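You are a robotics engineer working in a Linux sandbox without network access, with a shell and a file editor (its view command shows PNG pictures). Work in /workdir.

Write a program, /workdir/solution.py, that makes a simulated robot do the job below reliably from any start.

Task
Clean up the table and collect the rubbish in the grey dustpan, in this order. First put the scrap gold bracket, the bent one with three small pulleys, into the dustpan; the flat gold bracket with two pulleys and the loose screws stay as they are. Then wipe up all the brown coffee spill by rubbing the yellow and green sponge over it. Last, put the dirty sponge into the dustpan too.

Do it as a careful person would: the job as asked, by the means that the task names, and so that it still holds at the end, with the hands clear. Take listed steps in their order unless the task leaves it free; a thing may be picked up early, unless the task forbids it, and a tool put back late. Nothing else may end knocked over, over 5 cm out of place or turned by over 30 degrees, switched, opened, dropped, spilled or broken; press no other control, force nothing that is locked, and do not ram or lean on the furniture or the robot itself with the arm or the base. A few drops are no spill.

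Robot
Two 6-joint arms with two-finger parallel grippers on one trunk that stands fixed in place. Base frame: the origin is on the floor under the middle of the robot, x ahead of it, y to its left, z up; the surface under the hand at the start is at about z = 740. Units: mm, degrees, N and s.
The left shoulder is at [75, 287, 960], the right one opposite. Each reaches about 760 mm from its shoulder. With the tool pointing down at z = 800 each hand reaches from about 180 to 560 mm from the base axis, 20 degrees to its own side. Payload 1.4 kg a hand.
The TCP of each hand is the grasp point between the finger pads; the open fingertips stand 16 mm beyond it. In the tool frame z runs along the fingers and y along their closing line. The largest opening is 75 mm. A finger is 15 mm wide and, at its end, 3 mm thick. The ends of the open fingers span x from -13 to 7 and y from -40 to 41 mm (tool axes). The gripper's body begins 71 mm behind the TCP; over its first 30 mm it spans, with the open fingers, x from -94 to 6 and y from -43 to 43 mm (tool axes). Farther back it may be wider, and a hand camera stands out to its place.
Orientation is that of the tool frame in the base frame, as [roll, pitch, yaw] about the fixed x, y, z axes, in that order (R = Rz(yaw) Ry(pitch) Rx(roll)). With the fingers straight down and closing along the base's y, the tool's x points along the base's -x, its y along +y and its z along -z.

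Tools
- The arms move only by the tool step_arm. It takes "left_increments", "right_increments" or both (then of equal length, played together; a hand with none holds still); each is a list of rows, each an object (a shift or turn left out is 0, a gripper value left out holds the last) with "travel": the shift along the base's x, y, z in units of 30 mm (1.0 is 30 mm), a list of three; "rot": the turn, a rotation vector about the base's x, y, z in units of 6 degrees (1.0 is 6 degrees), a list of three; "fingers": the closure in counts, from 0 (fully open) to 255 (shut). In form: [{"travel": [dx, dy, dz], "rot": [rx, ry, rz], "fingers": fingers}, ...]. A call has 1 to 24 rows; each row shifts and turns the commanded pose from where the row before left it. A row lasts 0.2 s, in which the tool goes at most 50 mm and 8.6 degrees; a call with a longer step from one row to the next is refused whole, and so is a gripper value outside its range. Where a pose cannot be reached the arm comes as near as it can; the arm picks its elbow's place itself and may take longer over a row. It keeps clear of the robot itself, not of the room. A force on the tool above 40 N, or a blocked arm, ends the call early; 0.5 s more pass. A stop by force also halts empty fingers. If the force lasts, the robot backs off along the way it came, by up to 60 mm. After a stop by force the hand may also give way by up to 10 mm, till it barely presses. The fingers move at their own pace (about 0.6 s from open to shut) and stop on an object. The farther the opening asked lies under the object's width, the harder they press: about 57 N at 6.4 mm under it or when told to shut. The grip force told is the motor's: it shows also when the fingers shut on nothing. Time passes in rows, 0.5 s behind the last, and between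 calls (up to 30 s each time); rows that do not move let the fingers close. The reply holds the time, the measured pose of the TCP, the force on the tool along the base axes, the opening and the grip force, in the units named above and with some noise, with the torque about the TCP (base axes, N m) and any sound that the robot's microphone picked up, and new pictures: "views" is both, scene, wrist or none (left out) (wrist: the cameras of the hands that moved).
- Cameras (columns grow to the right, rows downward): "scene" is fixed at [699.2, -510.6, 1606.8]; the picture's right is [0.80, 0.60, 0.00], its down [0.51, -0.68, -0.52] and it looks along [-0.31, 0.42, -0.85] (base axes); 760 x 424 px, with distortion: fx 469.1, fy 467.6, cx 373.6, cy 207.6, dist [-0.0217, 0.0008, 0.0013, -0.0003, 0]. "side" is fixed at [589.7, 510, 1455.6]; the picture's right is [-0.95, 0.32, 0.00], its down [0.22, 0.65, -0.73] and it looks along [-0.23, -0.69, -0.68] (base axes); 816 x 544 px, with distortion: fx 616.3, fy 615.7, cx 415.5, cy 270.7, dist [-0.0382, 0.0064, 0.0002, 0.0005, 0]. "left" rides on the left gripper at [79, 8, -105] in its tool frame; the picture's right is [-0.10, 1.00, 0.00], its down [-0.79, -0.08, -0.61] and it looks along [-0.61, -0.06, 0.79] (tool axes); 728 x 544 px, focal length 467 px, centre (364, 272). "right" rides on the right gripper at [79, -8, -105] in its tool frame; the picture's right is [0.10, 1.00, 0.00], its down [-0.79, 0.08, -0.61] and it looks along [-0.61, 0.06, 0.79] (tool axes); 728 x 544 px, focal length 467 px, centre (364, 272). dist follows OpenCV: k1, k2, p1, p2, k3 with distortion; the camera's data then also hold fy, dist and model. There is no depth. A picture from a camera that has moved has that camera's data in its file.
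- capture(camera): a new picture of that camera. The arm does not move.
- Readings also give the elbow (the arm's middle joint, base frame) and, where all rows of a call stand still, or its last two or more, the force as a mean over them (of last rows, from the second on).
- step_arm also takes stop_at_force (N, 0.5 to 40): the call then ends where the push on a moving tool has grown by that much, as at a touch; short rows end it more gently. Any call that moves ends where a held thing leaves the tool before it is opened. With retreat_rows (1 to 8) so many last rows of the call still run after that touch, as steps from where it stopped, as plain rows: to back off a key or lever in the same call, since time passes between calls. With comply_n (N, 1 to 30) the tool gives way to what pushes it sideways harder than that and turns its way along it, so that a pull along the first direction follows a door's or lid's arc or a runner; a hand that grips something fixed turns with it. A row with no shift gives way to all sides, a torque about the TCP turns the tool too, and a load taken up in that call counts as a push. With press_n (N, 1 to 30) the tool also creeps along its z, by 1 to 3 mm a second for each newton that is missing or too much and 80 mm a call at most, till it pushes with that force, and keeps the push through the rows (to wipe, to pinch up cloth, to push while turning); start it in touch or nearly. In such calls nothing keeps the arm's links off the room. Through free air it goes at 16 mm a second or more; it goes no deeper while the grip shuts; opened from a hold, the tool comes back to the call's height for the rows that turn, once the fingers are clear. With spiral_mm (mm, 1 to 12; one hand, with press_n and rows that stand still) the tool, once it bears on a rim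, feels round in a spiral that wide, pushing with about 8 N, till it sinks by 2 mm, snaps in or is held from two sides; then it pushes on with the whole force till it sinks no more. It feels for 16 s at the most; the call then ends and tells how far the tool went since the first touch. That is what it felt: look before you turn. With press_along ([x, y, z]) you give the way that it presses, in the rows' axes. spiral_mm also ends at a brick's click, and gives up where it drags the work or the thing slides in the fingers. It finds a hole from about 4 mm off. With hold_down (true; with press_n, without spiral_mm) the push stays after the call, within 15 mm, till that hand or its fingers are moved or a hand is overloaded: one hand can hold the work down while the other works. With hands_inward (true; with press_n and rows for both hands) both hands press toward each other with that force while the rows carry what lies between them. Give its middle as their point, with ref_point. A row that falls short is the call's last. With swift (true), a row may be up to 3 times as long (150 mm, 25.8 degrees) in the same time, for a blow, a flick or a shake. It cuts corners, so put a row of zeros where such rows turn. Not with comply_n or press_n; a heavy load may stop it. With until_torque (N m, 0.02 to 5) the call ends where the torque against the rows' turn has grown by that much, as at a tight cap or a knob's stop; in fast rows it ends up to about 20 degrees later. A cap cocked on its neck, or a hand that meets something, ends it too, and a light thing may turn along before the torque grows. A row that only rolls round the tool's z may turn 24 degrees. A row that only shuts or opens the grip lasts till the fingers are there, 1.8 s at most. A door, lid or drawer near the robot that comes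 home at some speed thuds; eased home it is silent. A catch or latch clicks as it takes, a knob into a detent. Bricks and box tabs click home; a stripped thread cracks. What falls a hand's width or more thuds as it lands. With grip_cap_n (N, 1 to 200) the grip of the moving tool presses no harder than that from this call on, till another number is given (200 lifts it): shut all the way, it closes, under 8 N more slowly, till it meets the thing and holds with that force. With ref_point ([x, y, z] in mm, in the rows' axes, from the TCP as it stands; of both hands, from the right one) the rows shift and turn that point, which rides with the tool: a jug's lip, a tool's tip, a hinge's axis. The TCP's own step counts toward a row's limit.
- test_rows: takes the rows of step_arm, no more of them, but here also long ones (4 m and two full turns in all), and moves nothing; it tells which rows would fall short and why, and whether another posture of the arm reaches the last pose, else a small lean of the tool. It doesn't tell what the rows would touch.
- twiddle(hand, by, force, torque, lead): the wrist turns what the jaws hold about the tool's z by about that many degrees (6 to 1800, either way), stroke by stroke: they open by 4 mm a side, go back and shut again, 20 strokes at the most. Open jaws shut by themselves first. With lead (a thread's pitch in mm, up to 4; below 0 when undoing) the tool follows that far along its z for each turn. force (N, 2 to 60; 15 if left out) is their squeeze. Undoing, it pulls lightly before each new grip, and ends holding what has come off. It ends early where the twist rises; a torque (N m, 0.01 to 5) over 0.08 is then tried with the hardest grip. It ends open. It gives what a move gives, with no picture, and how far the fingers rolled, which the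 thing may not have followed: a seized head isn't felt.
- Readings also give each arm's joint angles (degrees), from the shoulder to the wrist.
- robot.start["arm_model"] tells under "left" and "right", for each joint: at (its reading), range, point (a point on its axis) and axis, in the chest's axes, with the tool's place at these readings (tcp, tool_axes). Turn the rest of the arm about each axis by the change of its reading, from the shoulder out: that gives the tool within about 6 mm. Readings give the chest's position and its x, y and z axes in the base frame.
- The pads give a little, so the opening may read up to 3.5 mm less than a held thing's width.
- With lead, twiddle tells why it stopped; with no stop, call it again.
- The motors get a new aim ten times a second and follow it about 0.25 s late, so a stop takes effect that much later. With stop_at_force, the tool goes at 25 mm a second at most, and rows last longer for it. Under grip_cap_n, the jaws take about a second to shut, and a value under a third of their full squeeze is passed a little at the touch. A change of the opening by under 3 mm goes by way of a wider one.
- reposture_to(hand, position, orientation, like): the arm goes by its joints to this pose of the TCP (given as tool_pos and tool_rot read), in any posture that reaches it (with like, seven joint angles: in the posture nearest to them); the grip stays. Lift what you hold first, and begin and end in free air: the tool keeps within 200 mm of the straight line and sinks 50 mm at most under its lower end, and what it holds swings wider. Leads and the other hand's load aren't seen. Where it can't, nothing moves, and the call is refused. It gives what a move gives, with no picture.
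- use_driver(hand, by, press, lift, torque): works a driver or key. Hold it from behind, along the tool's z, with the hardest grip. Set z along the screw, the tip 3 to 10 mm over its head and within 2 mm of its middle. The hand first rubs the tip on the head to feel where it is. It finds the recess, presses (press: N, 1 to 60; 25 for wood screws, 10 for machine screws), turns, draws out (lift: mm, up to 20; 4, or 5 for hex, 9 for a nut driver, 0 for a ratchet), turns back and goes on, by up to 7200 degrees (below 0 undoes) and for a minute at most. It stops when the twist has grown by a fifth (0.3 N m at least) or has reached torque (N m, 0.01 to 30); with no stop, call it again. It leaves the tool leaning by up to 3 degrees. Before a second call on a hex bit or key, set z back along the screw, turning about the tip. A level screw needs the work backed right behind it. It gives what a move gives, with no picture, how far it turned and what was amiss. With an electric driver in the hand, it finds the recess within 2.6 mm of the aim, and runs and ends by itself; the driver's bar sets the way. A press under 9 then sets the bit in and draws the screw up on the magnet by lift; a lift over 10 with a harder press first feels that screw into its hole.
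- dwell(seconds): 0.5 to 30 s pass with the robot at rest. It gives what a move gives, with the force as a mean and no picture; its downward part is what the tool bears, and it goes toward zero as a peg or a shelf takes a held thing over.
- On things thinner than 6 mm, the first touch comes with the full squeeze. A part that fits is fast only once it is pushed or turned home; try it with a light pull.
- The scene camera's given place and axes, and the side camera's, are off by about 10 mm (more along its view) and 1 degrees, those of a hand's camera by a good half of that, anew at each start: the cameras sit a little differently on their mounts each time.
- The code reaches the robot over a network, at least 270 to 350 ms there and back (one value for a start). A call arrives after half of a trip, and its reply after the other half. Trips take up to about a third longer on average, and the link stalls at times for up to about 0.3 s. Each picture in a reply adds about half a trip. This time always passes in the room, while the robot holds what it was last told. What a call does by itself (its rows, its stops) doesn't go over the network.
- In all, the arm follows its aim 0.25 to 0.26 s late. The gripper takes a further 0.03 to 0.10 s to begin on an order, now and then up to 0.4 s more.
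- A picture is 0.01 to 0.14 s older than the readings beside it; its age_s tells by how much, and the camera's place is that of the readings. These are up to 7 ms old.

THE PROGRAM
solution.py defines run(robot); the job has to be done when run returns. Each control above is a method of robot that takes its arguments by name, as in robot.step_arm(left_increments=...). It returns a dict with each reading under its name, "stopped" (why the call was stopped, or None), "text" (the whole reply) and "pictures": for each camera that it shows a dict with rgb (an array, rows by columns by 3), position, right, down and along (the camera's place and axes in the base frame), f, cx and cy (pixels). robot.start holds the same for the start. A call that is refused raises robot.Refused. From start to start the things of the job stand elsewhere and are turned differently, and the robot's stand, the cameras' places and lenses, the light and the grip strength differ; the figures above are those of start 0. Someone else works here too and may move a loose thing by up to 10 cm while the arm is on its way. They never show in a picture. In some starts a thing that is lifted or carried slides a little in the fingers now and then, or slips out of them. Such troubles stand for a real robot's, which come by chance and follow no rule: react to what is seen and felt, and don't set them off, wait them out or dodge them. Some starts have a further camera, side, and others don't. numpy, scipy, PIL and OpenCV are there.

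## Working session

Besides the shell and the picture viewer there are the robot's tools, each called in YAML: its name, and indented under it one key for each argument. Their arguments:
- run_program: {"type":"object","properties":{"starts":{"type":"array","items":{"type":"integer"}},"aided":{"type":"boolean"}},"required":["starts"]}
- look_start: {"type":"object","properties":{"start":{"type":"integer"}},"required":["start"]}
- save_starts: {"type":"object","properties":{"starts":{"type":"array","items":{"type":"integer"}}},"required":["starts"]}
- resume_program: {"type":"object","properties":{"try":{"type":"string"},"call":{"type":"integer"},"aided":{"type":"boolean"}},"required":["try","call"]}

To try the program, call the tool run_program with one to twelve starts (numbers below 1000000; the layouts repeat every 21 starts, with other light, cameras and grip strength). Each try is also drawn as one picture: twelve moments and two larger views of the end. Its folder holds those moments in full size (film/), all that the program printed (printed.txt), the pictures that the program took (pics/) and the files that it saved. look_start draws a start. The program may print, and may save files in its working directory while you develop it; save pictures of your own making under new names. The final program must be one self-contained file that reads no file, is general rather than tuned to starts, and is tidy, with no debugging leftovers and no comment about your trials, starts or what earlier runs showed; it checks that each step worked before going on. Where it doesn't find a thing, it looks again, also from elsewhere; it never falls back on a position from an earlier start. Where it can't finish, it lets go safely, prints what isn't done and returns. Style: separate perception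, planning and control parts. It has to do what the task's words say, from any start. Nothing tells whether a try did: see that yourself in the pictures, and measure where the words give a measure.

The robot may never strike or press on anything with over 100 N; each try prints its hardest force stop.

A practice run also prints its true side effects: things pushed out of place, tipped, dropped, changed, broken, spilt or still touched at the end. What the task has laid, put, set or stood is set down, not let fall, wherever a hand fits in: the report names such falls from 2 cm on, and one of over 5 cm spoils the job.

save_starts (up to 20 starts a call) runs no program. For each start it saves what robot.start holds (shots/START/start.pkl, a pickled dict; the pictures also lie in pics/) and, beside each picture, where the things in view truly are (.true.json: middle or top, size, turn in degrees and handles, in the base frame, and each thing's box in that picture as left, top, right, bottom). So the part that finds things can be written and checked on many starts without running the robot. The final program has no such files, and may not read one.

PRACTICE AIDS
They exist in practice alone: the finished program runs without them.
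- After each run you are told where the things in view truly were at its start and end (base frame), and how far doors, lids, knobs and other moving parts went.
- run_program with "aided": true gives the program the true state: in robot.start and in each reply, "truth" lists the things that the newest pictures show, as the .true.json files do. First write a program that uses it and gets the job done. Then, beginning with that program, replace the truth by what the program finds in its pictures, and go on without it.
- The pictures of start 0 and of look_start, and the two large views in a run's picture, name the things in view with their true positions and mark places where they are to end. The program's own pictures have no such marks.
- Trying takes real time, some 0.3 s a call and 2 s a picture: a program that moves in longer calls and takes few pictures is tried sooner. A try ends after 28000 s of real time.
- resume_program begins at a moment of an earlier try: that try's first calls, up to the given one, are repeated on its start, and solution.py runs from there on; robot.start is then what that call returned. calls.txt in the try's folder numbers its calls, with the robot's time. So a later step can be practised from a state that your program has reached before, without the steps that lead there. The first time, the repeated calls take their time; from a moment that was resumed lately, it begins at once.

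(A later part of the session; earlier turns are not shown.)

```bash
cd /workdir/dev; cat p1.py
```

```text
# --------------------------------------------------------------------------------------------------
# Perception
# --------------------------------------------------------------------------------------------------

def disc(radius):
    size = 2 * max(1, int(round(radius))) + 1
    return cv2.getStructuringElement(cv2.MORPH_ELLIPSE, (size, size))


def opened(mask, radius):
    return cv2.morphologyEx(np.uint8(mask), cv2.MORPH_OPEN, disc(radius))


def closed(mask, radius):
    return cv2.morphologyEx(np.uint8(mask), cv2.MORPH_CLOSE, disc(radius))


def grown(mask, radius):
    return cv2.dilate(np.uint8(mask), disc(radius)) > 0


def picture_axes(picture):
    return np.column_stack([picture["right"], picture["down"], picture["along"]])


class View:
    """A picture with its camera's place, and its colours measured against the table's own."""

    def __init__(self, picture, origin, axes, white=None):
        self.origin, self.axes = np.asarray(origin, float), axes
        self.focal = np.array([picture["f"], picture.get("fy", picture["f"])])
        self.middle = np.array([picture["cx"], picture["cy"]]) - 0.5
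        self.radial = np.asarray(picture.get("dist", (0.0, 0.0)), float)[:2]
        rgb = cv2.GaussianBlur(np.asarray(picture["rgb"], np.float32), (0, 0), 0.8)
        self.visible = np.zeros(rgb.shape[:2], np.uint8)
        self.visible[1:-1, 1:-1] = 1
        table = self._table_colour(rgb)
        self.white = table / table.mean() if white is None else white
        logs = np.log(rgb / self.white + 6).astype(np.float32)
        self.red = logs[..., 0] - logs[..., 1]
        self.yellow = logs[..., 1] - logs[..., 2]
        self.warm = self.red + self.yellow
        self.light = (rgb.mean(axis=2) / table.mean()).astype(np.float32)

    def _table_colour(self, rgb):
        grid = Grid(WORK_LOW, WORK_HIGH, 6.0)
        colours = self.top_down(rgb, grid)[self.top_down(self.visible, grid) > 0]
        if len(colours) < 100:
            colours = rgb[::8, ::8].reshape(-1, 3)
        light = colours.sum(axis=1)
        return np.median(colours[light >= np.median(light)], axis=0) + 1e-3

    def _stretch(self, flat):
        squared = np.minimum(np.sum(flat ** 2, axis=-1, keepdims=True), 2.0)
        return 1 + self.radial[0] * squared + self.radial[1] * squared ** 2

    def project(self, points):
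        local = (np.asarray(points, float) - self.origin) @ self.axes
        flat = local[..., :2] / np.maximum(local[..., 2:], 5.0)
        return flat * self._stretch(flat) * self.focal + self.middle

    def rays(self, pixels):
        flat = bent = (np.asarray(pixels, float) - self.middle) / self.focal
        for _ in range(3):
            flat = bent / self._stretch(flat)
        return np.concatenate([flat, np.ones_like(flat[..., :1])], axis=-1) @ self.axes.T

    def to_plane(self, pixels, z=TABLE_Z):
        rays = self.rays(pixels)
        return self.origin + rays * (z - self.origin[2]) / np.minimum(rays[..., 2:], -1e-3)

    def top_down(self, layer, grid, z=TABLE_Z):
        pixels = self.project(grid.points(z)).astype(np.float32)
        return cv2.remap(layer, pixels[..., 0], pixels[..., 1], cv2.INTER_LINEAR)

    def pixel_size(self, point):
        return (point - self.origin) @ self.axes[:, 2] / self.focal[0]

    def silhouette(self, *parts):
        """A mask of convex parts, each given by its corners."""
        mask = np.zeros_like(self.visible)
        for corners in parts:
            pixels = np.clip(self.project(corners), -4000, 4000)
            cv2.fillConvexPoly(mask, cv2.convexHull(np.int32(pixels * 4)), 1, shift=2)
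        return mask

    def filled(self, outline):
        return cv2.fillPoly(np.zeros_like(self.visible), [outline], 1) > 0

    def hide(self, parts, margin):
        self.visible[grown(self.silhouette(*parts), margin)] = 0

    def outlines(self, mask):
        """The outline of each patch of a mask, and which of its points are true edges."""
        clear = cv2.erode(self.visible, disc(2))
        found, _ = cv2.findContours(np.uint8(mask) & self.visible, cv2.RETR_EXTERNAL,
                                    cv2.CHAIN_APPROX_NONE)
        found = [outline[:, 0] for outline in found if len(outline) >= 12]
        return [(outline, clear[outline[:, 1], outline[:, 0]] > 0) for outline in found]

    def coffee(self):
        return (self.red > 0.2) & (self.yellow > self.red) & (self.yellow < 3.5 * self.red)

    def green(self):
        return (self.red < -0.15) & (self.yellow > 0.08)

    def gold(self):
        return (self.yellow > 0.15) & (np.abs(self.red) < 0.06 + 0.18 * self.yellow)


def principal_box(points, smear):
    """Centre, direction, length and width of an outline that a slanting view has smeared."""
    moments = cv2.moments(np.float32(points[:, :2]))
    spread = np.array([[moments["mu20"], moments["mu11"]], [moments["mu11"], moments["mu02"]]])
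    spread = spread / moments["m00"] - np.outer(smear[:2], smear[:2]) / 16
    yaw = np.degrees(np.arctan2(2 * spread[0, 1], spread[0, 0] - spread[1, 1])) / 2
    axes = turn("Z", yaw)
    local = points @ axes
    length, width, _ = np.sqrt(np.maximum(np.ptp(local, axis=0) ** 2 - (smear @ axes) ** 2, 0))
    return axes @ (local.min(axis=0) + local.max(axis=0)) / 2, yaw, length, width


def find_spills(view):
    """The largest puddle of coffee, together with the smaller ones round it."""
    patches = [(view.to_plane(outline), true.all())
               for outline, true in view.outlines(opened(view.coffee(), 1))]
    patches = [patch for patch in patches if in_work_area(patch[0].mean(axis=0))]
    largest = max((points for points, _ in patches), key=flat_area, default=None)
    if largest is None or flat_area(largest) < 300:
        return []
    patches = [patch for patch in patches if apart(patch[0][::4, None], largest[::4]).min() < 15]
    outline = flat_hull(np.vstack([points for points, _ in patches]))
    moments = cv2.moments(np.float32(outline[:, :2]))
    centre = np.array([moments["m10"] / moments["m00"], moments["m01"] / moments["m00"], TABLE_Z])
    return [Spill(centre, outline, all(whole for _, whole in patches))]


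def find_stains(view, spill):
    """Places round a wiped spill that are still tinted, and the share of it that is in sight."""
    grid = Grid(spill.outline.min(axis=0)[:2] - 50, spill.outline.max(axis=0)[:2] + 50, 1.0)
    wetted = cv2.fillConvexPoly(np.zeros(grid.shape, np.uint8),
                                np.int32((spill.outline[:, :2] - grid.low)[:, ::-1].copy()), 1)
    seen = ~grown(view.top_down(view.visible, grid) == 0, 3)
    if not seen[wetted > 0].any():
        return np.empty((0, 3)), 0.0
    # Shadows are slightly warmer than the lit table; the second term cancels that.
    tint = view.warm + 0.1 * np.log(np.clip(view.light, 0.3, 1.0))
    tint = cv2.GaussianBlur(view.top_down(tint, grid), (0, 0), 1.2)
    tint -= np.median(tint[seen])
    foreign = grown(opened(view.top_down(np.uint8(view.green() | view.gold()), grid), 2), 8)
    film = opened(tint > 0.04, 2) & grown(wetted, 8)
    drops = (tint > 0.12) & (view.top_down(view.red, grid) > 0.07) & grown(wetted, 40)
    return grid.points()[(film | drops) & seen & ~foreign > 0], float(seen[wetted > 0].mean())


def fit_sponge(view, pixels, size, corner, yaws):
    """Fits a rounded box on the table to edge pixels; gives it and its mean misfit."""
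    levels = np.array([view.to_plane(pixels, TABLE_Z + z) for z in np.linspace(1, size[2], 9)])
    core = np.array(size[:2]) / 2 - corner

    def misfit(pose):
        x, y, yaw, swell = pose
        beyond = np.abs((levels - [x, y, 0]) @ turn("Z", yaw))[..., :2] - core
        distance = np.linalg.norm(np.maximum(beyond, 0), axis=-1) + np.minimum(beyond.max(-1), 0)
        return np.append(distance.min(axis=0) - corner - swell, [swell / 2] * (len(pixels) // 4))

    x, y, _ = levels[4].mean(axis=0)
    best = min((least_squares(misfit, [x, y, yaw, 0.0], loss="soft_l1", max_nfev=30)
                for yaw in yaws), key=lambda fit: fit.cost)
    sponge = Thing(at_height(best.x, TABLE_Z + size[2] / 2), best.x[2], size)
    return sponge, float(np.mean(np.abs(best.fun)))


def find_sponges(view, last=None):
    """Patches with the sponge's colours and shape, lying flat or on a long side; best first."""
    green, yellow = view.green(), view.gold() & (view.yellow > 0.3)
    length, width, height = SPONGE_SIZE
    yaws = (0.0, 45.0, 90.0, 135.0) if last is None else (last.yaw,)
    found = []
    for outline, true in view.outlines(opened(closed(green | yellow, 2), 2)):
        points = view.to_plane(outline, TABLE_Z + height / 2)
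        middle = points.mean(axis=0)
        if not in_work_area(middle) or not 2500 < flat_area(points) < 25000 or true.sum() < 20:
            continue
        pad = opened(view.filled(outline) & green, 1) > 0
        # The scouring pad's green is a bluish one, though less so in deep shade.
        bluish = view.yellow[pad] < -view.red[pad] * np.interp(view.light[pad], [0.2, 0.3], [1.1, 0.85])
        if pad.any() and bluish.mean() < 0.5:
            continue
        pixels = outline[true][::max(1, true.sum() // 120)]
        flat = fit_sponge(view, pixels, SPONGE_SIZE, SPONGE_CORNER, yaws)
        on_edge = fit_sponge(view, pixels, (length, height, width), 2.0, yaws)
        stands_on_edge = last.size != SPONGE_SIZE if last else on_edge[1] < 0.5 * flat[1]
        sponge, misfit = on_edge if stands_on_edge else flat
        mottling = np.std(np.log(view.light[pad])) if pad.any() else 0.2
        if misfit < 6.0:
            found.append((misfit + 10 * mottling, replace(sponge, whole=true.mean() > 0.6)))
    return [sponge for _, sponge in sorted(found, key=lambda pair: pair[0])]


def bracket_shape(rest):
    """The bent bracket's parts as it rests in one way, counted from the middle of its box."""
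    wheel = np.array([PULLEY_RADIUS * heading(yaw) + z * UP
                      for yaw in range(0, 360, 45) for z in (-2, 2)])
    parts = [combinations(*box) for box in BRACKET_BOXES] + [wheel + hub for hub in BRACKET_PULLEYS]
    parts = [part @ turn("YX", rest).T for part in parts]
    low, high = np.vstack(parts).min(axis=0), np.vstack(parts).max(axis=0)
    return tuple(part - at_height((low + high) / 2, low[2] + BRACKET_SIZE[2] / 2) for part in parts)


def fit_bracket(view, guesses, steps):
    """Matches the bracket's silhouette to what is yellow, by steps in yaw, x, y and perhaps z."""
    yellow = np.float32(np.interp(view.yellow, [0.08, 0.24], [-1, 1]) * view.visible)
    simplex = np.vstack([np.zeros(len(steps)), np.diag(steps)])

    def changed(guess, change):
        shift = np.append(change[1:], 0)[:3]
        return replace(guess, centre=guess.centre + shift, yaw=guess.yaw + change[0])

    def mismatch(change, guess):
        mask = view.silhouette(*changed(guess, change).parts())
        return -cv2.mean(yellow, mask)[0] * cv2.countNonZero(mask)

    def improved(guess):
        fit = minimize(mismatch, simplex[0], args=(guess,), method="Nelder-Mead",
                       options={"initial_simplex": simplex, "xatol": 0.3, "fatol": 20})
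        return fit.fun, changed(guess, fit.x)

    _, best = min(map(improved, guesses), key=lambda pair: pair[0])
    return improved(best)[1]


def find_brackets(view, last=None):
    """Gold patches of a bracket's size, glints included; the stoutest first.

    Seen from near by, they get the bent bracket's shape. Given where it was last seen, it is only
    followed from there, in height as well.
    """
    height = BRACKET_SIZE[2]
    gold = view.gold() & (view.light > 0.08)
    if last:
        guesses = [replace(last, centre=last.centre + z * UP) for z in (0, -8, 8)]
        bracket = fit_bracket(view, guesses, [8, 4, 4, 4])
        covered = view.silhouette(*bracket.parts()) & view.visible
        return [bracket] if cv2.mean(np.uint8(gold), covered)[0] > 0.45 else []
    foreign = grown(opened(view.green() | view.coffee(), 1), 3)
    glints = (view.light > 1.3 * cv2.blur(view.light, (41, 41))) & (view.light > 1.15)
    found = []
    for outline, true in view.outlines(opened(closed(gold | glints & grown(gold, 3), 1), 1)):
        points = view.to_plane(outline, TABLE_Z + height / 2)
        if not 280 < flat_area(points) < 3500 or foreign[outline[:, 1], outline[:, 0]].mean() > 0.25:
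            continue
        ray = view.rays(outline.mean(axis=0))
        centre, yaw, length, width = principal_box(points, 0.75 * height * ray / ray[2])
        dull = view.yellow[view.filled(outline)].mean() < 0.19
        if dull or not in_work_area(centre) or not 35 < length < 120:
            continue
        bracket = Thing(centre, yaw, (length, width, height), true.mean() > 0.9)
        if view.pixel_size(centre) < 1.0:
            guesses = [replace(bracket, yaw=yaw + flip, shape=bracket_shape(rest))
                       for rest in BRACKET_RESTS for flip in (0, 180)]
            bracket = fit_bracket(view, guesses, [12, 4, 4])
        found.append(bracket)
    return sorted(found, key=lambda thing: -thing.size[1])


def find_dustpans(view, last=None):
    """Matches the dustpan's silhouette to what is bluer than the table, and its lip to the dark.

    Given where it was last seen, it is only followed from there, and may be half hidden.
    """
    warm = cv2.GaussianBlur(view.warm, (0, 0), 1.0)
    known = view.visible * ~(view.green() | view.gold())
    grey = np.float32(np.minimum(np.interp(warm, [-0.3, -0.22, -0.05, -0.02], [-1, 1, 1, -1]),
                                 np.interp(view.light, [0.22, 0.4], [-0.5, 1])) * known)
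    black = np.float32(np.minimum(np.interp(warm, [-0.3, -0.2, 0, 0.05], [-1, 2, 2, -1]),
                                  np.interp(view.light, [0.38, 0.6], [1.5, -1])) * known)

    def agreement(pose):
        """The mean agreement and the number of pixels for the body, the handle and the lip."""
        parts = Dustpan(at_height(pose, TABLE_Z), pose[2]).parts()
        body, handle, lip = (view.silhouette(part) & known for part in parts)
        pairs = ((grey, cv2.subtract(body, lip)), (grey, cv2.subtract(handle, body)), (black, lip))
        return np.array([(cv2.mean(tone, mask)[0], cv2.countNonZero(mask)) for tone, mask in pairs])

    def mismatch(pose):
        return -np.prod(agreement(pose), axis=1) @ [1.0, 2.0, 1.0]

    if last:
        guesses = [np.append(last.origin[:2], last.yaw)]
    else:
        likeness = cv2.blur(view.top_down(grey, BENCH, TABLE_Z + 15).clip(0), (79, 79),
                            borderType=cv2.BORDER_CONSTANT)
        middle = BENCH.xy.reshape(-1, 2)[np.argmax(likeness)]
        guesses = [np.append(middle - (PAN_LIP + PAN_BACK) / 2 * heading(yaw)[:2], yaw)
                   for yaw in range(0, 360, 10)]
        guesses = [min(quarter, key=mismatch) for quarter in np.array_split(guesses, 4)]
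    steps = np.vstack([np.zeros(3), np.diag([15.0, 15.0, 8.0])])
    best = min((minimize(mismatch, guess, method="Nelder-Mead",
                         options={"initial_simplex": guess + steps, "xatol": 0.3, "fatol": 5})
                for guess in guesses), key=lambda fit: fit.fun)
    pan = Dustpan(at_height(best.x, TABLE_Z), best.x[2])
    in_sight = view.top_down(view.visible, BENCH)[pan.heights(BENCH.points()) > 0]
    body, _, lip = agreement(best.x)[:, 0]
    note("pan", pan.origin, pan.yaw, in_sight.sum(), body, lip)  #D
    if not in_sight.size or in_sight.mean() < 0.3 or body < 0.35:
        return []
    return [pan] if last or in_sight.mean() > 0.6 and lip > 0.3 else []


def find_threads(view):
    """A mask of fine lines, such as a cord's, followed from where they are clear into where they fade."""
    blue = view.light * np.exp(-view.warm) + 0.1
    contrast = 1 - blue / cv2.morphologyEx(blue, cv2.MORPH_CLOSE, disc(3))
    faint = contrast > 0.02 + 5 * np.median(contrast)
    _, labels = cv2.connectedComponents(np.uint8(grown(faint, 3)))
    clear_pixels = np.bincount(labels.ravel(), contrast.ravel() > 0.08)
    return (closed(faint, 2) > 0) & (clear_pixels[labels] > 50)


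def find_clutter(view, known_parts):
    """Where the bench shows anything but bare table and the known parts, and where it was seen."""
    size = view.pixel_size(view.to_plane(view.middle * [1.0, 0.6]))
    around = cv2.morphologyEx(view.light, cv2.MORPH_CLOSE, disc(np.clip(5 / size, 2, 12)))
    odd = (view.light < 0.7 * around) | (view.light < 0.3) | (np.abs(view.warm) > 0.16)
    odd |= find_threads(view)
    seen = (view.visible > 0) & ~grown(view.silhouette(*known_parts), 3 / size)
    spread = max(1, round(BENCH.cell / size))
    share = cv2.blur(np.float32(odd & seen), (spread, spread))
    return view.top_down(share, BENCH, TABLE_Z + 3) > 0.15, view.top_down(view.visible, BENCH) > 0


def find_fingertips(views, expected):
    """The pixels of both open fingertips: the tops of what stays dark in all the views."""
    light = np.max([view.light for view in views], axis=0)
    tips = []
    for column, row in np.int32(expected):
        left, top = column - 70, row - 50
        dark = np.uint8(light[top:top + 150, left:left + 140] < 0.62)
        _, labels, stats, _ = cv2.connectedComponentsWithStats(dark)
        if len(stats) < 2:
            return None
        rows, columns = np.nonzero(labels == 1 + np.argmax(stats[1:, cv2.CC_STAT_AREA]))
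        if rows.min() == 0 or np.sum(rows == rows.min() + 12) > 30:
            return None
        tips.append((left + columns[rows < rows.min() + 4].mean(), top + rows.min() - 0.5))
    return np.array(tips)


@dataclass
class Shot:
    """A hand camera's picture with the tool's pose and opening as they were read."""

    picture: dict
    pose: Pose
    opening: float


class HandEye:
    """Corrects an arm's readings for the tilt and sag of its hand and the seat of its camera."""

    def __init__(self, shot):
        self.mount = shot.pose.to_tool(np.asarray(shot.picture["position"], float))
        self.axes = shot.pose.rotation.T @ picture_axes(shot.picture)
        self.tilt, self.sag, self.white = np.eye(3), 0.0, None

    def corrected(self, pose):
        return Pose(pose.position - self.sag * UP, self.tilt @ pose.rotation)

    def as_read(self, pose):
        return Pose(pose.position + self.sag * UP, self.tilt.T @ pose.rotation)

    def _camera(self, shot):
        pose = self.corrected(shot.pose)
        return pose.position + pose.rotation @ self.mount, pose.rotation @ self.axes

    def view(self, shot):
        view = View(shot.picture, *self._camera(shot), self.white)
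        view.hide(map(self.corrected(shot.pose).to_base, hand_parts(shot.opening)[:3]), 5)
        return view

    def seat_camera(self, shots):
        """Places the camera on the hand so that the open fingertips appear where they are seen."""
        views = [self.view(shot) for shot in shots]
        self.white = np.median([view.white for view in views], axis=0)
        pose = self.corrected(shots[0].pose)
        tips = find_fingertips(views, views[0].project(pose.to_base(OPEN_FINGERTIPS)))
        note("tips", tips)  #D
        if tips is not None:
            rays = views[0].rays(tips) @ pose.rotation
            rays /= rays[:, 2:]
            depth = np.ptp(OPEN_FINGERTIPS[:, 1]) / np.linalg.norm(rays[1] - rays[0])
            mount = OPEN_FINGERTIPS.mean(axis=0) - depth * rays.mean(axis=0)
            note("mount", mount - self.mount)  #D
            if np.linalg.norm(mount - self.mount) < 25:
                self.mount = mount

    def level(self, shots):
        """Finds the tilt that puts the spill at one place in all the shots, and gives the spill."""
        views = [(shot, self.view(shot)) for shot in shots]
        sightings = [(shot, view, view.project(spill.centre))
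                     for shot, view in views for spill in find_spills(view) if spill.whole]
        if len(sightings) < 3:
            return None

        def scatter(tilt):
            self.tilt = turn_by(tilt)
            for shot, view, _ in sightings:
                view.origin, view.axes = self._camera(shot)
            places = np.array([view.to_plane(pixel) for _, view, pixel in sightings])
            return np.append((places - places.mean(axis=0)) / 2.0, tilt / 6.0)

        fit = least_squares(scatter, np.full(3, 0.1))
        scatter(fit.x)
        note("tilt", fit.x, fit.fun * 2)  #D
        return next(iter(find_spills(sightings[-1][1])), None)
```

```bash
cd /workdir/dev; cat p2.py
```

```text
# --------------------------------------------------------------------------------------------------
# Planning
# --------------------------------------------------------------------------------------------------

def pads_on_middle(thing, poses, _opening):
    """Moves poses, without lifting them, to grip a thing's middle; gives them with their costs."""
    poses = poses.shifted((thing.centre - poses.position - poses.rotation @ PAD_MIDDLE) * LEVEL)
    return poses.shifted(poses.centring_shift(thing.centre)), 200 * poses.rotation[:, 2, 1] ** 2


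def pads_on_tube(bracket, poses, opening):
    """Moves poses to grip as much of the bracket's tube as they can clear of its pulleys."""
    tube, _, *others = bracket.parts()
    end, outward = tube[4:].mean(axis=0), heading(bracket.yaw)
    rise = poses.tip_rise(opening - TUBE_WIDTH)
    poses = poses.shifted((end - poses.position) * LEVEL - rise)
    for _ in range(5):
        fouling = poses.pad_depth(np.vstack(others)).max(axis=1) + PULLEY_CLEARANCE
        poses = poses.shifted(np.outer(fouling, outward))
        poses = poses.shifted(poses.centring_shift(end))
    unit = combinations(np.linspace(0, 1, 20), [0, 1], np.linspace(0, 1, 10))
    walls = tube[0] + unit @ (tube[[4, 2, 1]] - tube[0])
    held = np.mean(poses.pad_depth(walls - PULLEY_CLEARANCE * outward) > 0, axis=1)
    return poses.shifted(rise), 0.2 / (held + 0.02) ** 3


@dataclass(frozen=True)
class Grip:
    """A family of ways to set the fingers round a thing."""

    place_pads: Callable
    skews: range      # angles between the thing's length and the finger pads
    slants: range     # slopes of the closing line
    pitches: range    # leans of the fingers about the closing line
    opening: float    # of the fingers before they close
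    tolerance: float  # of their place along the pads
    cost: float = 0.0


@dataclass(frozen=True)
class Kind:
    """How one kind of thing is recognised, gripped and laid in the dustpan."""

    name: str
    find: Callable
    least_width: float  # of its outline
    tip_height: float   # of the fingertips over the table while they grip
    squeeze: float      # the opening asked while it is held, as a share of its width
    pan_places: tuple   # offsets from the dustpan's middle line
    grips: tuple


BRACKET = Kind(
    "bracket", find_brackets, BENT_WIDTH, tip_height=0.0, squeeze=0.0, pan_places=(-56, 56),
    grips=(Grip(pads_on_tube, range(1), range(-35, 36, 7), range(-12, 43, 6),
                opening=40.0, tolerance=3.5),
           Grip(pads_on_middle, range(-36, 37, 12), range(-16, 17, 8), range(-10, 46, 5),
                opening=56.0, tolerance=6.0, cost=6.0),
           Grip(pads_on_middle, range(-90, 90, 10), range(-16, 17, 8), range(0, 49, 12),
                opening=FULL_OPENING, tolerance=6.0, cost=45.0)))
SPONGE = Kind(
    "sponge", find_sponges, 0.0, tip_height=7.0, squeeze=0.56, pan_places=(-40, -20, 0, 20, 40),
    grips=(Grip(pads_on_middle, range(1), range(-16, 17, 8), range(-6, 31, 6),
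                opening=FULL_OPENING, tolerance=10.0),))


class Reach:
    """The postures of one arm: azimuth, then pitch, swing and roll of the wrist."""

    def __init__(self, base):
        self.base = base

    @staticmethod
    def rotation(azimuth, pitch=0.0, swing=0.0, roll=0.0):
        angles = np.stack(np.broadcast_arrays(azimuth, -pitch, swing, roll), axis=-1)
        return turn("ZYX", angles[..., :3]) @ turn("XYZ", angles[..., 1:] * UP) @ FINGERS_DOWN

    def azimuth(self, point):
        offset = point - self.base
        return np.degrees(np.arctan2(offset[..., 1], offset[..., 0]))

    def posture(self, pose):
        azimuth = self.azimuth(pose.position + pose.rotation @ WRIST)
        frame = self.rotation(azimuth) @ FINGERS_DOWN
        wrist = np.swapaxes(frame, -1, -2) @ pose.rotation @ FINGERS_DOWN
        pitch, swing, roll = Rotation.from_matrix(wrist).as_euler("YXZ", degrees=True).T
        return np.array([azimuth, -pitch, swing, roll])

    def slack(self, pose):
        """About how many mm are left before the arm is stretched or a joint is at its stop."""
        azimuth, pitch, swing, roll = self.posture(pose)
        wrist = pose.position + pose.rotation @ WRIST
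        out = apart(wrist, self.base) - SHOULDER_OFFSET - WRIST_LINK * np.sin(np.radians(pitch))
        up = wrist[..., 2] - self.base[2] + WRIST_LINK * np.cos(np.radians(pitch))
        span = np.hypot(out, up)
        cosine = (span ** 2 + FOREARM ** 2 - UPPER_ARM ** 2) / (2 * span * FOREARM)
        forearm = np.degrees(np.arctan2(up, out) - np.arccos(np.clip(cosine, -1, 1)))
        angles = [69 - np.abs(azimuth), 87 - np.abs(76.2 + forearm - pitch), 75 - np.abs(swing),
                  116 - np.abs(roll)]
        return np.min([510 - span, out - 120, 3 * np.min(angles, axis=0)], axis=0)

    def strain(self, *poses):
        """The cost of working at these poses; infinite where one is out of reach."""
        slack = np.min([self.slack(pose) for pose in poses], axis=0)
        return np.where(slack < 2, np.inf, np.maximum(30 - slack, 0) ** 2 / 25)

    def drawn_in(self, pose):
        """The pose, moved toward the shoulder if it is out of reach."""
        inward = -heading(self.posture(pose)[0])
        options = (pose.shifted(distance * inward) for distance in range(0, 100, 4))
        return next((option for option in options if self.slack(option) > 0), pose)


class Terrain:
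    """How high the things on the bench reach, with sloping margins round them."""

    def __init__(self, pan, clutter, things=(), with_handle=True):
        points = BENCH.points()
        heights = np.where(clutter, CLUTTER_HEIGHT, 0.0)
        if pan is None:
            heights[:] = PAN_HANDLE_TOP
        else:
            walls = pan.heights(points, with_handle)
            heights = np.where(grown(walls > 0, 3), walls, heights)
        for thing in things:
            heights = np.maximum(heights, thing.size[2] * (thing.inside(points) > 0))
        heights = cv2.dilate(np.float32(heights), disc(1))
        for step in range(10):
            neighbours = disc(1) if step % 2 else np.ones((3, 3), np.uint8)
            heights = np.maximum(heights, cv2.dilate(heights, neighbours) - 2 * BENCH.cell)
        self.heights = heights

    def depth(self, pose, body, least=0.0):
        """How deep points of the tool dip into the terrain, which is taken as at least so high."""
        points = pose.to_base(body)
        heights = np.maximum(BENCH.sample(self.heights, points), least)
        return np.max(TABLE_Z + heights - points[..., 2], axis=-1)


@dataclass
class Grasp:
    """A pose of the hand round a thing that rests on the bench."""

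    kind: Kind
    grip: Grip
    thing: Thing
    pose: Pose
    cost: float = 0.0

    @property
    def squeezed(self):
        return self.kind.squeeze * self.thing.size[1]

    def load(self):
        return self.pose.to_tool(self.thing.points(5))

    def poses_for(self, centres, yaws):
        """The hand's poses when the thing is stood at these places with these directions."""
        turns = turn("XYZ", np.multiply.outer(yaws - self.thing.yaw, UP))
        return self.pose.turned(turns, self.thing.centre).shifted((centres - self.thing.centre) * LEVEL)

    def moved(self, centre, yaw, cost=0.0):
        thing = replace(self.thing, centre=at_height(centre, self.thing.centre[2]), yaw=yaw)
        return replace(self, thing=thing, pose=self.poses_for(centre, yaw), cost=cost)


def visiting_strain(reach, pose):
    """The cost of coming down to a pose, touching the bench there and leaving again."""
    return reach.strain(pose.shifted(-15 * UP), pose.shifted(25 * UP), pose.drawn_back(70))


def plan_grasps(reach, kind, thing, terrain, failures=()):
    """The grasps that an arm can reach, from the cheapest on; those like a failed one cost more."""
    grasps = []
    for grip in kind.grips:
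        offset, flip, slant, pitch = combinations(grip.skews, [0, 180], grip.slants, grip.pitches).T
        angles = np.column_stack([thing.yaw + offset + flip, slant, -pitch])
        poses = Pose(np.zeros_like(angles), turn("ZXY", angles) @ FINGERS_DOWN)
        body = hand_points(grip.opening)
        poses.position[:, 2] = TABLE_Z + kind.tip_height - poses.to_base(body)[..., 2].min(axis=1)
        poses, costs = grip.place_pads(thing, poses, grip.opening)
        costs += grip.cost + 0.008 * (pitch - 6) ** 2 + 0.015 * slant ** 2 + 0.25 * np.abs(offset)
        costs += np.maximum(terrain.depth(poses, body) + kind.tip_height, 0)
        costs += visiting_strain(reach, poses)
        for failed in failures:
            alike = np.linalg.norm(poses.rotation - failed.pose.rotation, axis=(1, 2)) < 0.3
            costs += (failed.grip == grip) * (3.0 + 4.0 * alike)
        grasps += [Grasp(kind, grip, thing, poses[index], costs[index])
                   for index in np.flatnonzero(np.isfinite(costs))]
    return sorted(grasps, key=lambda grasp: grasp.cost)


def plan_set_downs(reach, grasp, places, terrain):
    """The ways to stand a held thing at one of the places, from the cheapest on."""
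    index, yaws = combinations(range(len(places)), range(-180, 180, 15)).T
    centres = places[np.int32(index)]
    poses = grasp.poses_for(centres, grasp.thing.yaw + yaws)
    body = np.vstack([hand_points(grasp.grip.opening), grasp.load()])
    costs = visiting_strain(reach, poses) + 0.01 * np.abs(reach.posture(poses)[3])
    strays = [(0 * UP, 1.0)] + [(14 * heading(yaw), 0.3) for yaw in range(0, 360, 90)]
    for stray, weight in strays:
        costs += weight * np.maximum(terrain.depth(poses.shifted(stray), body) - PAN_FLOOR, 0)
    return [grasp.moved(centres[index], grasp.thing.yaw + yaws[index], costs[index])
            for index in np.argsort(costs)[:60] if np.isfinite(costs[index])]


def pan_places(pan, kind):
    return pan.to_base(combinations([38, 28, 46], kind.pan_places, [0]))


@dataclass
class Wipe:
    stroke_ends: Pose
    cost: float


def plan_wipes(reach, grasp, dirt, terrain, ground):
    """Zigzags that carry the sponge out over all the dirt, from the cheapest on.

    The hand has to clear the terrain; the sponge, which fits under the dustpan's handle, the ground.
    """
    zigzag = combinations([-1, 0, 1], [-1, 1], [0])
    shares = np.linspace(1, 0, 9)
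    hand, load = hand_points(grasp.squeezed), grasp.load()
    wipes = []
    for yaw in grasp.thing.yaw + np.arange(-180, 180, 15):
        axes = turn("Z", yaw)
        local = dirt @ axes
        middle = axes @ (local.min(axis=0) + local.max(axis=0)) / 2
        span = np.maximum((np.ptp(local, axis=0) - grasp.thing.size) / 2 + WIPE_OVERLAP, [12, 25, 0])
        ends = middle + (zigzag * span) @ axes.T
        if np.isinf(reach.strain(grasp.poses_for(middle, yaw))):
            continue
        options = middle + np.multiply.outer(shares, ends - middle)
        poses = grasp.poses_for(options.reshape(-1, 3), np.full(options.size // 3, yaw))
        strains = reach.strain(poses.shifted(-WIPE_DEPTH * UP)).reshape(len(shares), -1)
        depths = np.maximum(terrain.depth(poses, hand), ground.depth(poses, load) - 1)
        free = np.isfinite(strains) & (depths.reshape(strains.shape) <= 0)
        if not free.any(axis=0).all():
            continue
        chosen = free.argmax(axis=0), np.arange(len(ends))
        overlap = np.max([Thing(end, yaw, grasp.thing.size).inside(dirt) for end in options[chosen]], 0)
        poses = grasp.poses_for(options[chosen], np.full(len(ends), yaw))
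        cost = (max(WIPE_OVERLAP - overlap.min(), 0) + strains[chosen].max()
                + 0.02 * np.abs(reach.posture(poses)[3]).mean())
        wipes.append(Wipe(poses, cost))
    return sorted(wipes, key=lambda wipe: wipe.cost)


def choose_grasp(grasps, plan_uses):
    """The grasp that is cheapest together with the best use that can be made of it."""
    best = None
    for grasp in grasps[:40]:
        if best is not None and grasp.cost > best.cost - 1:
            break
        for use in plan_uses(grasp)[:1]:
            if best is None or grasp.cost + use.cost < best.cost:
                best = replace(grasp, cost=grasp.cost + use.cost)
    return best


def plan_look(reach, mount, target, distance, aside=0.0, rolls=(0,)):
    """The steepest pose from which the hand's camera sees a place beyond the fingertips."""
    sight = turn("Y", -22 + 14 * abs(aside)) @ UP + [0, aside, 0]
    pitch, roll, farther = combinations(range(-20, 56, 5), rolls, [0, 40, 80, 140, 220, 320]).T
    rotations = reach.rotation(reach.azimuth(target), pitch, -15 * np.sin(np.radians(roll)), roll)
    offsets = mount + np.outer(distance + farther, sight)
    poses = Pose(target - np.einsum("nij,nj->ni", rotations, offsets), rotations)
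    slopes = np.degrees(np.arccos(-(rotations @ sight)[:, 2] / np.linalg.norm(sight)))
    too_low = poses.position[:, 2] < TABLE_Z + 90
    costs = slopes + 0.15 * (farther + np.abs(roll)) + 10 * np.maximum(10 - reach.slack(poses), 0)
    return poses[np.argmin(costs + 500 * too_low)]


def plan_rest(reach):
    position = reach.base + [230, 0.1 * reach.base[1], 20]
    return Pose(position, reach.rotation(reach.azimuth(position)))


def plan_travel(reach, start, goal, body, terrain):
    """Poses along the straight way to a goal, raised where the terrain requires it."""
    first, last = reach.posture(start), reach.posture(goal)
    count = 2 + int(max(apart(start.position, goal.position) / 20, np.abs(last - first).max() / 7))
    poses = Pose(np.linspace(start.position, goal.position, count),
                 reach.rotation(*np.linspace(first, last, count).T))
    lifts = np.maximum(terrain.depth(poses, body, CLUTTER_HEIGHT) + TRAVEL_CLEARANCE, 0)
    poses = poses.shifted(np.outer(maximum_filter1d(lifts, 5), UP))
    return [reach.drawn_in(poses[index]) for index in range(count)]


def plan_rows(start, poses, stride):
    """Cuts a way into poses that lie no more than one row apart."""
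    steps = []
    for pose in poses:
        shift, rotation = start.way_to(pose)
        count = 1 + int(max(np.linalg.norm(shift) / stride, np.linalg.norm(rotation) / 8))
        steps += [Pose(start.position + share * shift, turn_by(share * rotation) @ start.rotation)
                  for share in np.arange(1, count + 1) / count]
        start = pose
    return steps
```

```bash
cd /workdir/dev; sed -n 1,300p p3.py
```

```text
# --------------------------------------------------------------------------------------------------
# Control
# --------------------------------------------------------------------------------------------------

class Trouble(Exception):
    """A step went wrong in a way that another attempt may mend."""


class Arm:
    """One arm's readings, the pose that it was last told, and its simple moves."""

    def __init__(self, robot, side):
        self.robot, self.side, self.reply = robot, side, robot.start
        joints = robot.start["arm_model"][side]["point"]
        self.reach = Reach(at_height(joints[0], joints[1][2]) + robot.start["chest position"])
        self.command = self.reading
        self.eye = HandEye(self._shot())
        self.grasp = None

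    def read(self, name):
        return np.asarray(self.reply[f"{self.side}_{name}"], float)

    @property
    def reading(self):
        return Pose(self.read("tool_pos"), turn("xyz", self.read("tool_rot")))

    @property
    def pose(self):
        return self.eye.corrected(self.reading)

    @property
    def aim(self):
        return self.eye.corrected(self.command)

    @property
    def opening(self):
        return float(self.read("width"))

    def feels_load(self):
        return self.opening > 3 and self.read("grip_force") > 2.5

    def sees_load(self):
        view = self.look()
        between = self.pose.to_base(combinations([-25, 35], [-15, 15], [0, 25]))
        share = np.mean((view.gold() | view.green())[view.silhouette(between) > 0])
        check(self.grasp.kind.name, None, f"held {share:.2f} w {self.opening}", view, self)  #D
        return share > 0.05 and self.read("grip_force") > 2.5

    def parts(self):
        """Convex parts that enclose the arm and its hand."""
        cube = combinations(*[[-45, 45]] * 3)
        hand = [self.pose.to_base(part) for part in hand_parts(self.opening)]
        elbow, wrist = self.read("elbow"), self.pose.to_base(WRIST - WRIST_LINK * UP)
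        return hand + [np.vstack([elbow + cube, end + cube]) for end in (self.reach.base, wrist)]

    def _shot(self):
        return Shot(self.reply["pictures"][self.side], self.reading, self.opening)

    def _settle(self):
        """Makes the pose that is read the commanded one, as is needed after a call that fell short."""
        self.command = self.reading
        with suppress(self.robot.Refused):
            self.reply = self.robot.reposture_to(
                hand=self.side, position=self.read("tool_pos").tolist(),
                orientation=self.read("tool_rot").tolist(), like=self.read("joint angles").tolist())

    def _send(self, rows, **options):
        """Plays rows and tells whether all of them were carried out."""
        try:
            self.reply = self.robot.step_arm(**{f"{self.side}_increments": rows}, **options)
            stopped = self.reply["stopped"]
        except self.robot.Refused as refusal:
            stopped = str(refusal)
        trace(self, rows, options)  #D
        if not stopped and "out of reach" not in self.reply["text"]:
            return True
        self._settle()
        # The robot reports a loss also when a thing merely settles between the fingers.
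        if stopped and ("left the tool" not in stopped or self.grasp and not self.feels_load()):
            raise Trouble(f"the {self.side} arm was stopped: {stopped}")
        return False

    def follow(self, poses, stride=35.0, opening=None):
        """Goes through the poses and tells whether it got to the last."""
        fingers = {} if opening is None else {"fingers": closure(opening)}
        steps = plan_rows(self.command, [self.eye.as_read(pose) for pose in poses], stride)
        for first in range(0, len(steps), ROWS_PER_CALL):
            rows = []
            for step in steps[first:first + ROWS_PER_CALL]:
                shift, rotation = self.command.way_to(step)
                rows.append({"travel": (shift / 30).tolist(), "rot": (rotation / 6).tolist(),
                             **fingers})
                self.command = step
            if not self._send(rows):
                return False
        return True

    def nudge(self, shift, stride=12.0):
        return self.follow([self.aim.shifted(shift)], stride)

    def set_fingers(self, opening):
        for _ in range(3):
            if self._send([{"fingers": closure(opening)}, {}, {}, {}], grip_cap_n=GRIP_FORCE):
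                break

    def pinch(self, opening):
        """Closes the fingers bit by bit from that opening, with their lower tip on the bench."""
        sink = -self.pose.tip_rise(PINCH_STEP)
        rows = [{"travel": (sink / 30).tolist(), "fingers": closure(width)}
                for width in np.arange(opening, 0, -PINCH_STEP)]
        self.command = self.command.shifted(len(rows) * sink)
        self._send(rows, grip_cap_n=GRIP_FORCE)

    def shoot(self):
        self._send([{}], views="wrist")
        return self._shot()

    def look(self):
        return self.eye.view(self.shoot())

    def travel(self, goal, terrain, opening=None):
        """Goes to a pose, or to as near over it as is safe, and arrives there from above."""
        body = hand_points(max(self.opening, opening or 0))
        if self.grasp:
            body = np.vstack([body, self.grasp.load()])
        for _ in range(3):
            if self.follow(plan_travel(self.reach, self.aim, goal, body, terrain), opening=opening):
                break
        if apart(self.pose.position, goal.position) > 30:
            raise Trouble(f"the {self.side} arm did not get where it was sent")

    def lower(self, goal, direction):
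        """Feels its way down a line through the goal until the hand rests; gives its height over it."""
        slope, lost = direction / -direction[2], 0.0
        height = self.pose.position[2] - goal.position[2]
        for _ in range(30):
            step = np.clip(height / 3, 6, 15)
            astray = (goal.position - height * slope - self.pose.position) * (height > 10)
            onward = (np.clip(height, 0, step) * slope + 0.7 * astray) * LEVEL
            if not self.nudge(onward - step * UP, stride=8.0) and not self.grasp:
                raise Trouble(f"the {self.side} arm is at the end of its reach")
            before, height = height, self.pose.position[2] - goal.position[2]
            lost = lost + step - (before - height) if before - height < step / 2 else 0.0
            lag = self.pose.position[2] - self.aim.position[2]
            if lost > 7 and lag > np.interp(height, [8, 20], [11, 26]):
                self.nudge((lost - 3) * UP)
                return height
            if height < -25:
                break
        raise Trouble(f"the {self.side} hand did not meet the bench")

    def rise(self, height):
        """Lifts the hand by a little, however much the joints stick."""
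        z = self.pose.position[2] + height
        self.nudge((z - self.aim.position[2]) * UP)
        for _ in range(6):
            missing = z - self.pose.position[2]
            if missing < 1.5:
                break
            self.nudge(max(missing, 4.0) * UP)

    def withdraw(self):
        """Backs the open hand out along its fingers, or lifts what it holds."""
        for _ in range(3):
            if self.pose.position[2] > TABLE_Z + 70:
                break
            lag = max(self.pose.position[2] - self.aim.position[2], 0)
            lifted = self.aim.shifted((lag + (28 if self.grasp else 8)) * UP)
            way = [lifted, lifted.drawn_back(25 if self.grasp else 55)]
            if self.follow([self.reach.drawn_in(pose) for pose in way], stride=14.0):
                break

    def let_go(self):
        opening, self.grasp = self.grasp.grip.opening, None
        self.set_fingers(opening)
        self.withdraw()


def closure(opening):
    return int(round(255 * np.clip(1 - opening / FULL_OPENING, 0, 1)))


class Cleanup:
    """The job, step by step, with what is known of the bench."""

    def __init__(self, robot):
        self.robot = robot
        self.arms = [Arm(robot, side) for side in ("left", "right")]
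        self.camera_shifts = {name: np.zeros(3) for name in ("side", "scene")
                              if name in robot.start["pictures"]}
        self.clutter = np.zeros(BENCH.shape, bool)
        self.pan = None
        self.spills = {}
        self.dirt = None
        self.things = {}
        self.failed_grasps = []
        self.wiped = False

    # ---- Looking and getting about

    def other(self, arm):
        return self.arms[1 - self.arms.index(arm)]

    def arm_near(self, place):
        return min(self.arms, key=lambda arm: apart(arm.reach.base, place))

    def terrain(self, without=None, with_handle=True):
        things = [thing for kind, thing in self.things.items() if kind is not without]
        return Terrain(self.pan, self.clutter, things, with_handle)

    def rest(self, arm):
        pose = plan_rest(arm.reach)
        if np.linalg.norm(arm.pose.position - pose.position) > 30:
            arm.travel(pose, self.terrain(), None if arm.grasp else FULL_OPENING)

    def send(self, arm, pose, opening=None):
        if not self.other(arm).grasp:
            self.rest(self.other(arm))
        arm.travel(pose, self.terrain(), opening)

    def shoot(self, arm, place, distance, aside=0.0, rolls=(0,)):
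        pose = plan_look(arm.reach, arm.eye.mount, place, distance, aside, rolls)
        self.send(arm, pose, FULL_OPENING)
        return arm.shoot()

    def look_at(self, arm, place, distance=250.0):
        return arm.eye.view(self.shoot(arm, place, distance, rolls=(0, -45, 45, -80, 80)))

    def fixed_view(self, name):
        picture = self.robot.capture(camera=name)["pictures"][name]
        view = View(picture, self.camera_shifts[name] + picture["position"], picture_axes(picture))
        view.hide([part for arm in self.arms for part in arm.parts()], 2)
        return view

    def fixed_views(self):
        return map(self.fixed_view, self.camera_shifts)

    def clear_views(self):
        """The fixed cameras' views with both arms out of the way."""
        for arm in self.arms:
            self.rest(arm)
        return list(self.fixed_views())

    def searching_views(self):
        """Ever more laborious looks: by the fixed cameras, then by the hands from many places."""
        yield from self.fixed_views()
        yield from self.clear_views()
        for arm in self.arms[::-1]:
            for x, share in ((420, 0.1), (420, 1.0), (600, 1.2), (620, 0.3)):
                if not arm.grasp:
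                    yield self.look_at(arm, np.array([x, share * arm.reach.base[1], TABLE_Z]), 420)

    def search(self, find):
        return (found for view in self.searching_views() for found in find(view))

    def recognise(self, kind, view, lenience=0.0):
        return [thing for thing in kind.find(view) if thing.size[1] > kind.least_width - lenience]

    def map_clutter(self, view, thing=None):
        parts = self.pan.parts()
        parts += [1.3 * spill.outline - 0.3 * spill.centre for spill in self.spills.values()]
        if thing:
            parts.append(replace(thing, size=np.add(thing.size, [6, 4, 0])).points())
        clutter, seen = find_clutter(view, parts)
        near = seen & (apart(BENCH.xy, view.origin) < 1.7 * (view.origin[2] - TABLE_Z))
        self.clutter[near] = clutter[near]

    def note_pan(self, views):
        """Takes the dustpan's place from these views; what lies in it goes along."""
        pans = [pan for view in views for pan in find_dustpans(view)]
        if pans:
            alike = [pan.origin for pan in pans if pan.stands_like(pans[0])]
            before, self.pan = self.pan, replace(pans[0], origin=np.mean(alike, axis=0))
            for thing in self.things.values():
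                if before.holds(thing.centre):
                    thing.centre = self.pan.to_base(before.to_own(thing.centre))
        check("pan", self.pan)  #D

    def pan_is_in_place(self):
        """Tells whether the dustpan is seen where it stood; if not, it is looked for anew."""
        if any(pan.stands_like(self.pan)
               for view in self.fixed_views() for pan in find_dustpans(view, self.pan)):
            return True
        print("PAN DOUBT"); note("PAN DOUBT")  #D
        self.note_pan(self.clear_views())
        return False

    def shoot_spill(self, arm, spill, distance, aside):
        """A shot of the spill, aimed anew if the fingers or the picture's edge cut it off."""
        for _ in range(3):
            shot = self.shoot(arm, spill.centre, distance, aside)
            spill = next(iter(find_spills(arm.eye.view(shot))), None)
            if spill is None or spill.whole:
                break
            distance += 20
        return shot

    def survey(self):
        """Finds the dustpan and the spill, and makes all the cameras agree on the spill's place."""
        self.pan = next(self.search(find_dustpans), None)
```

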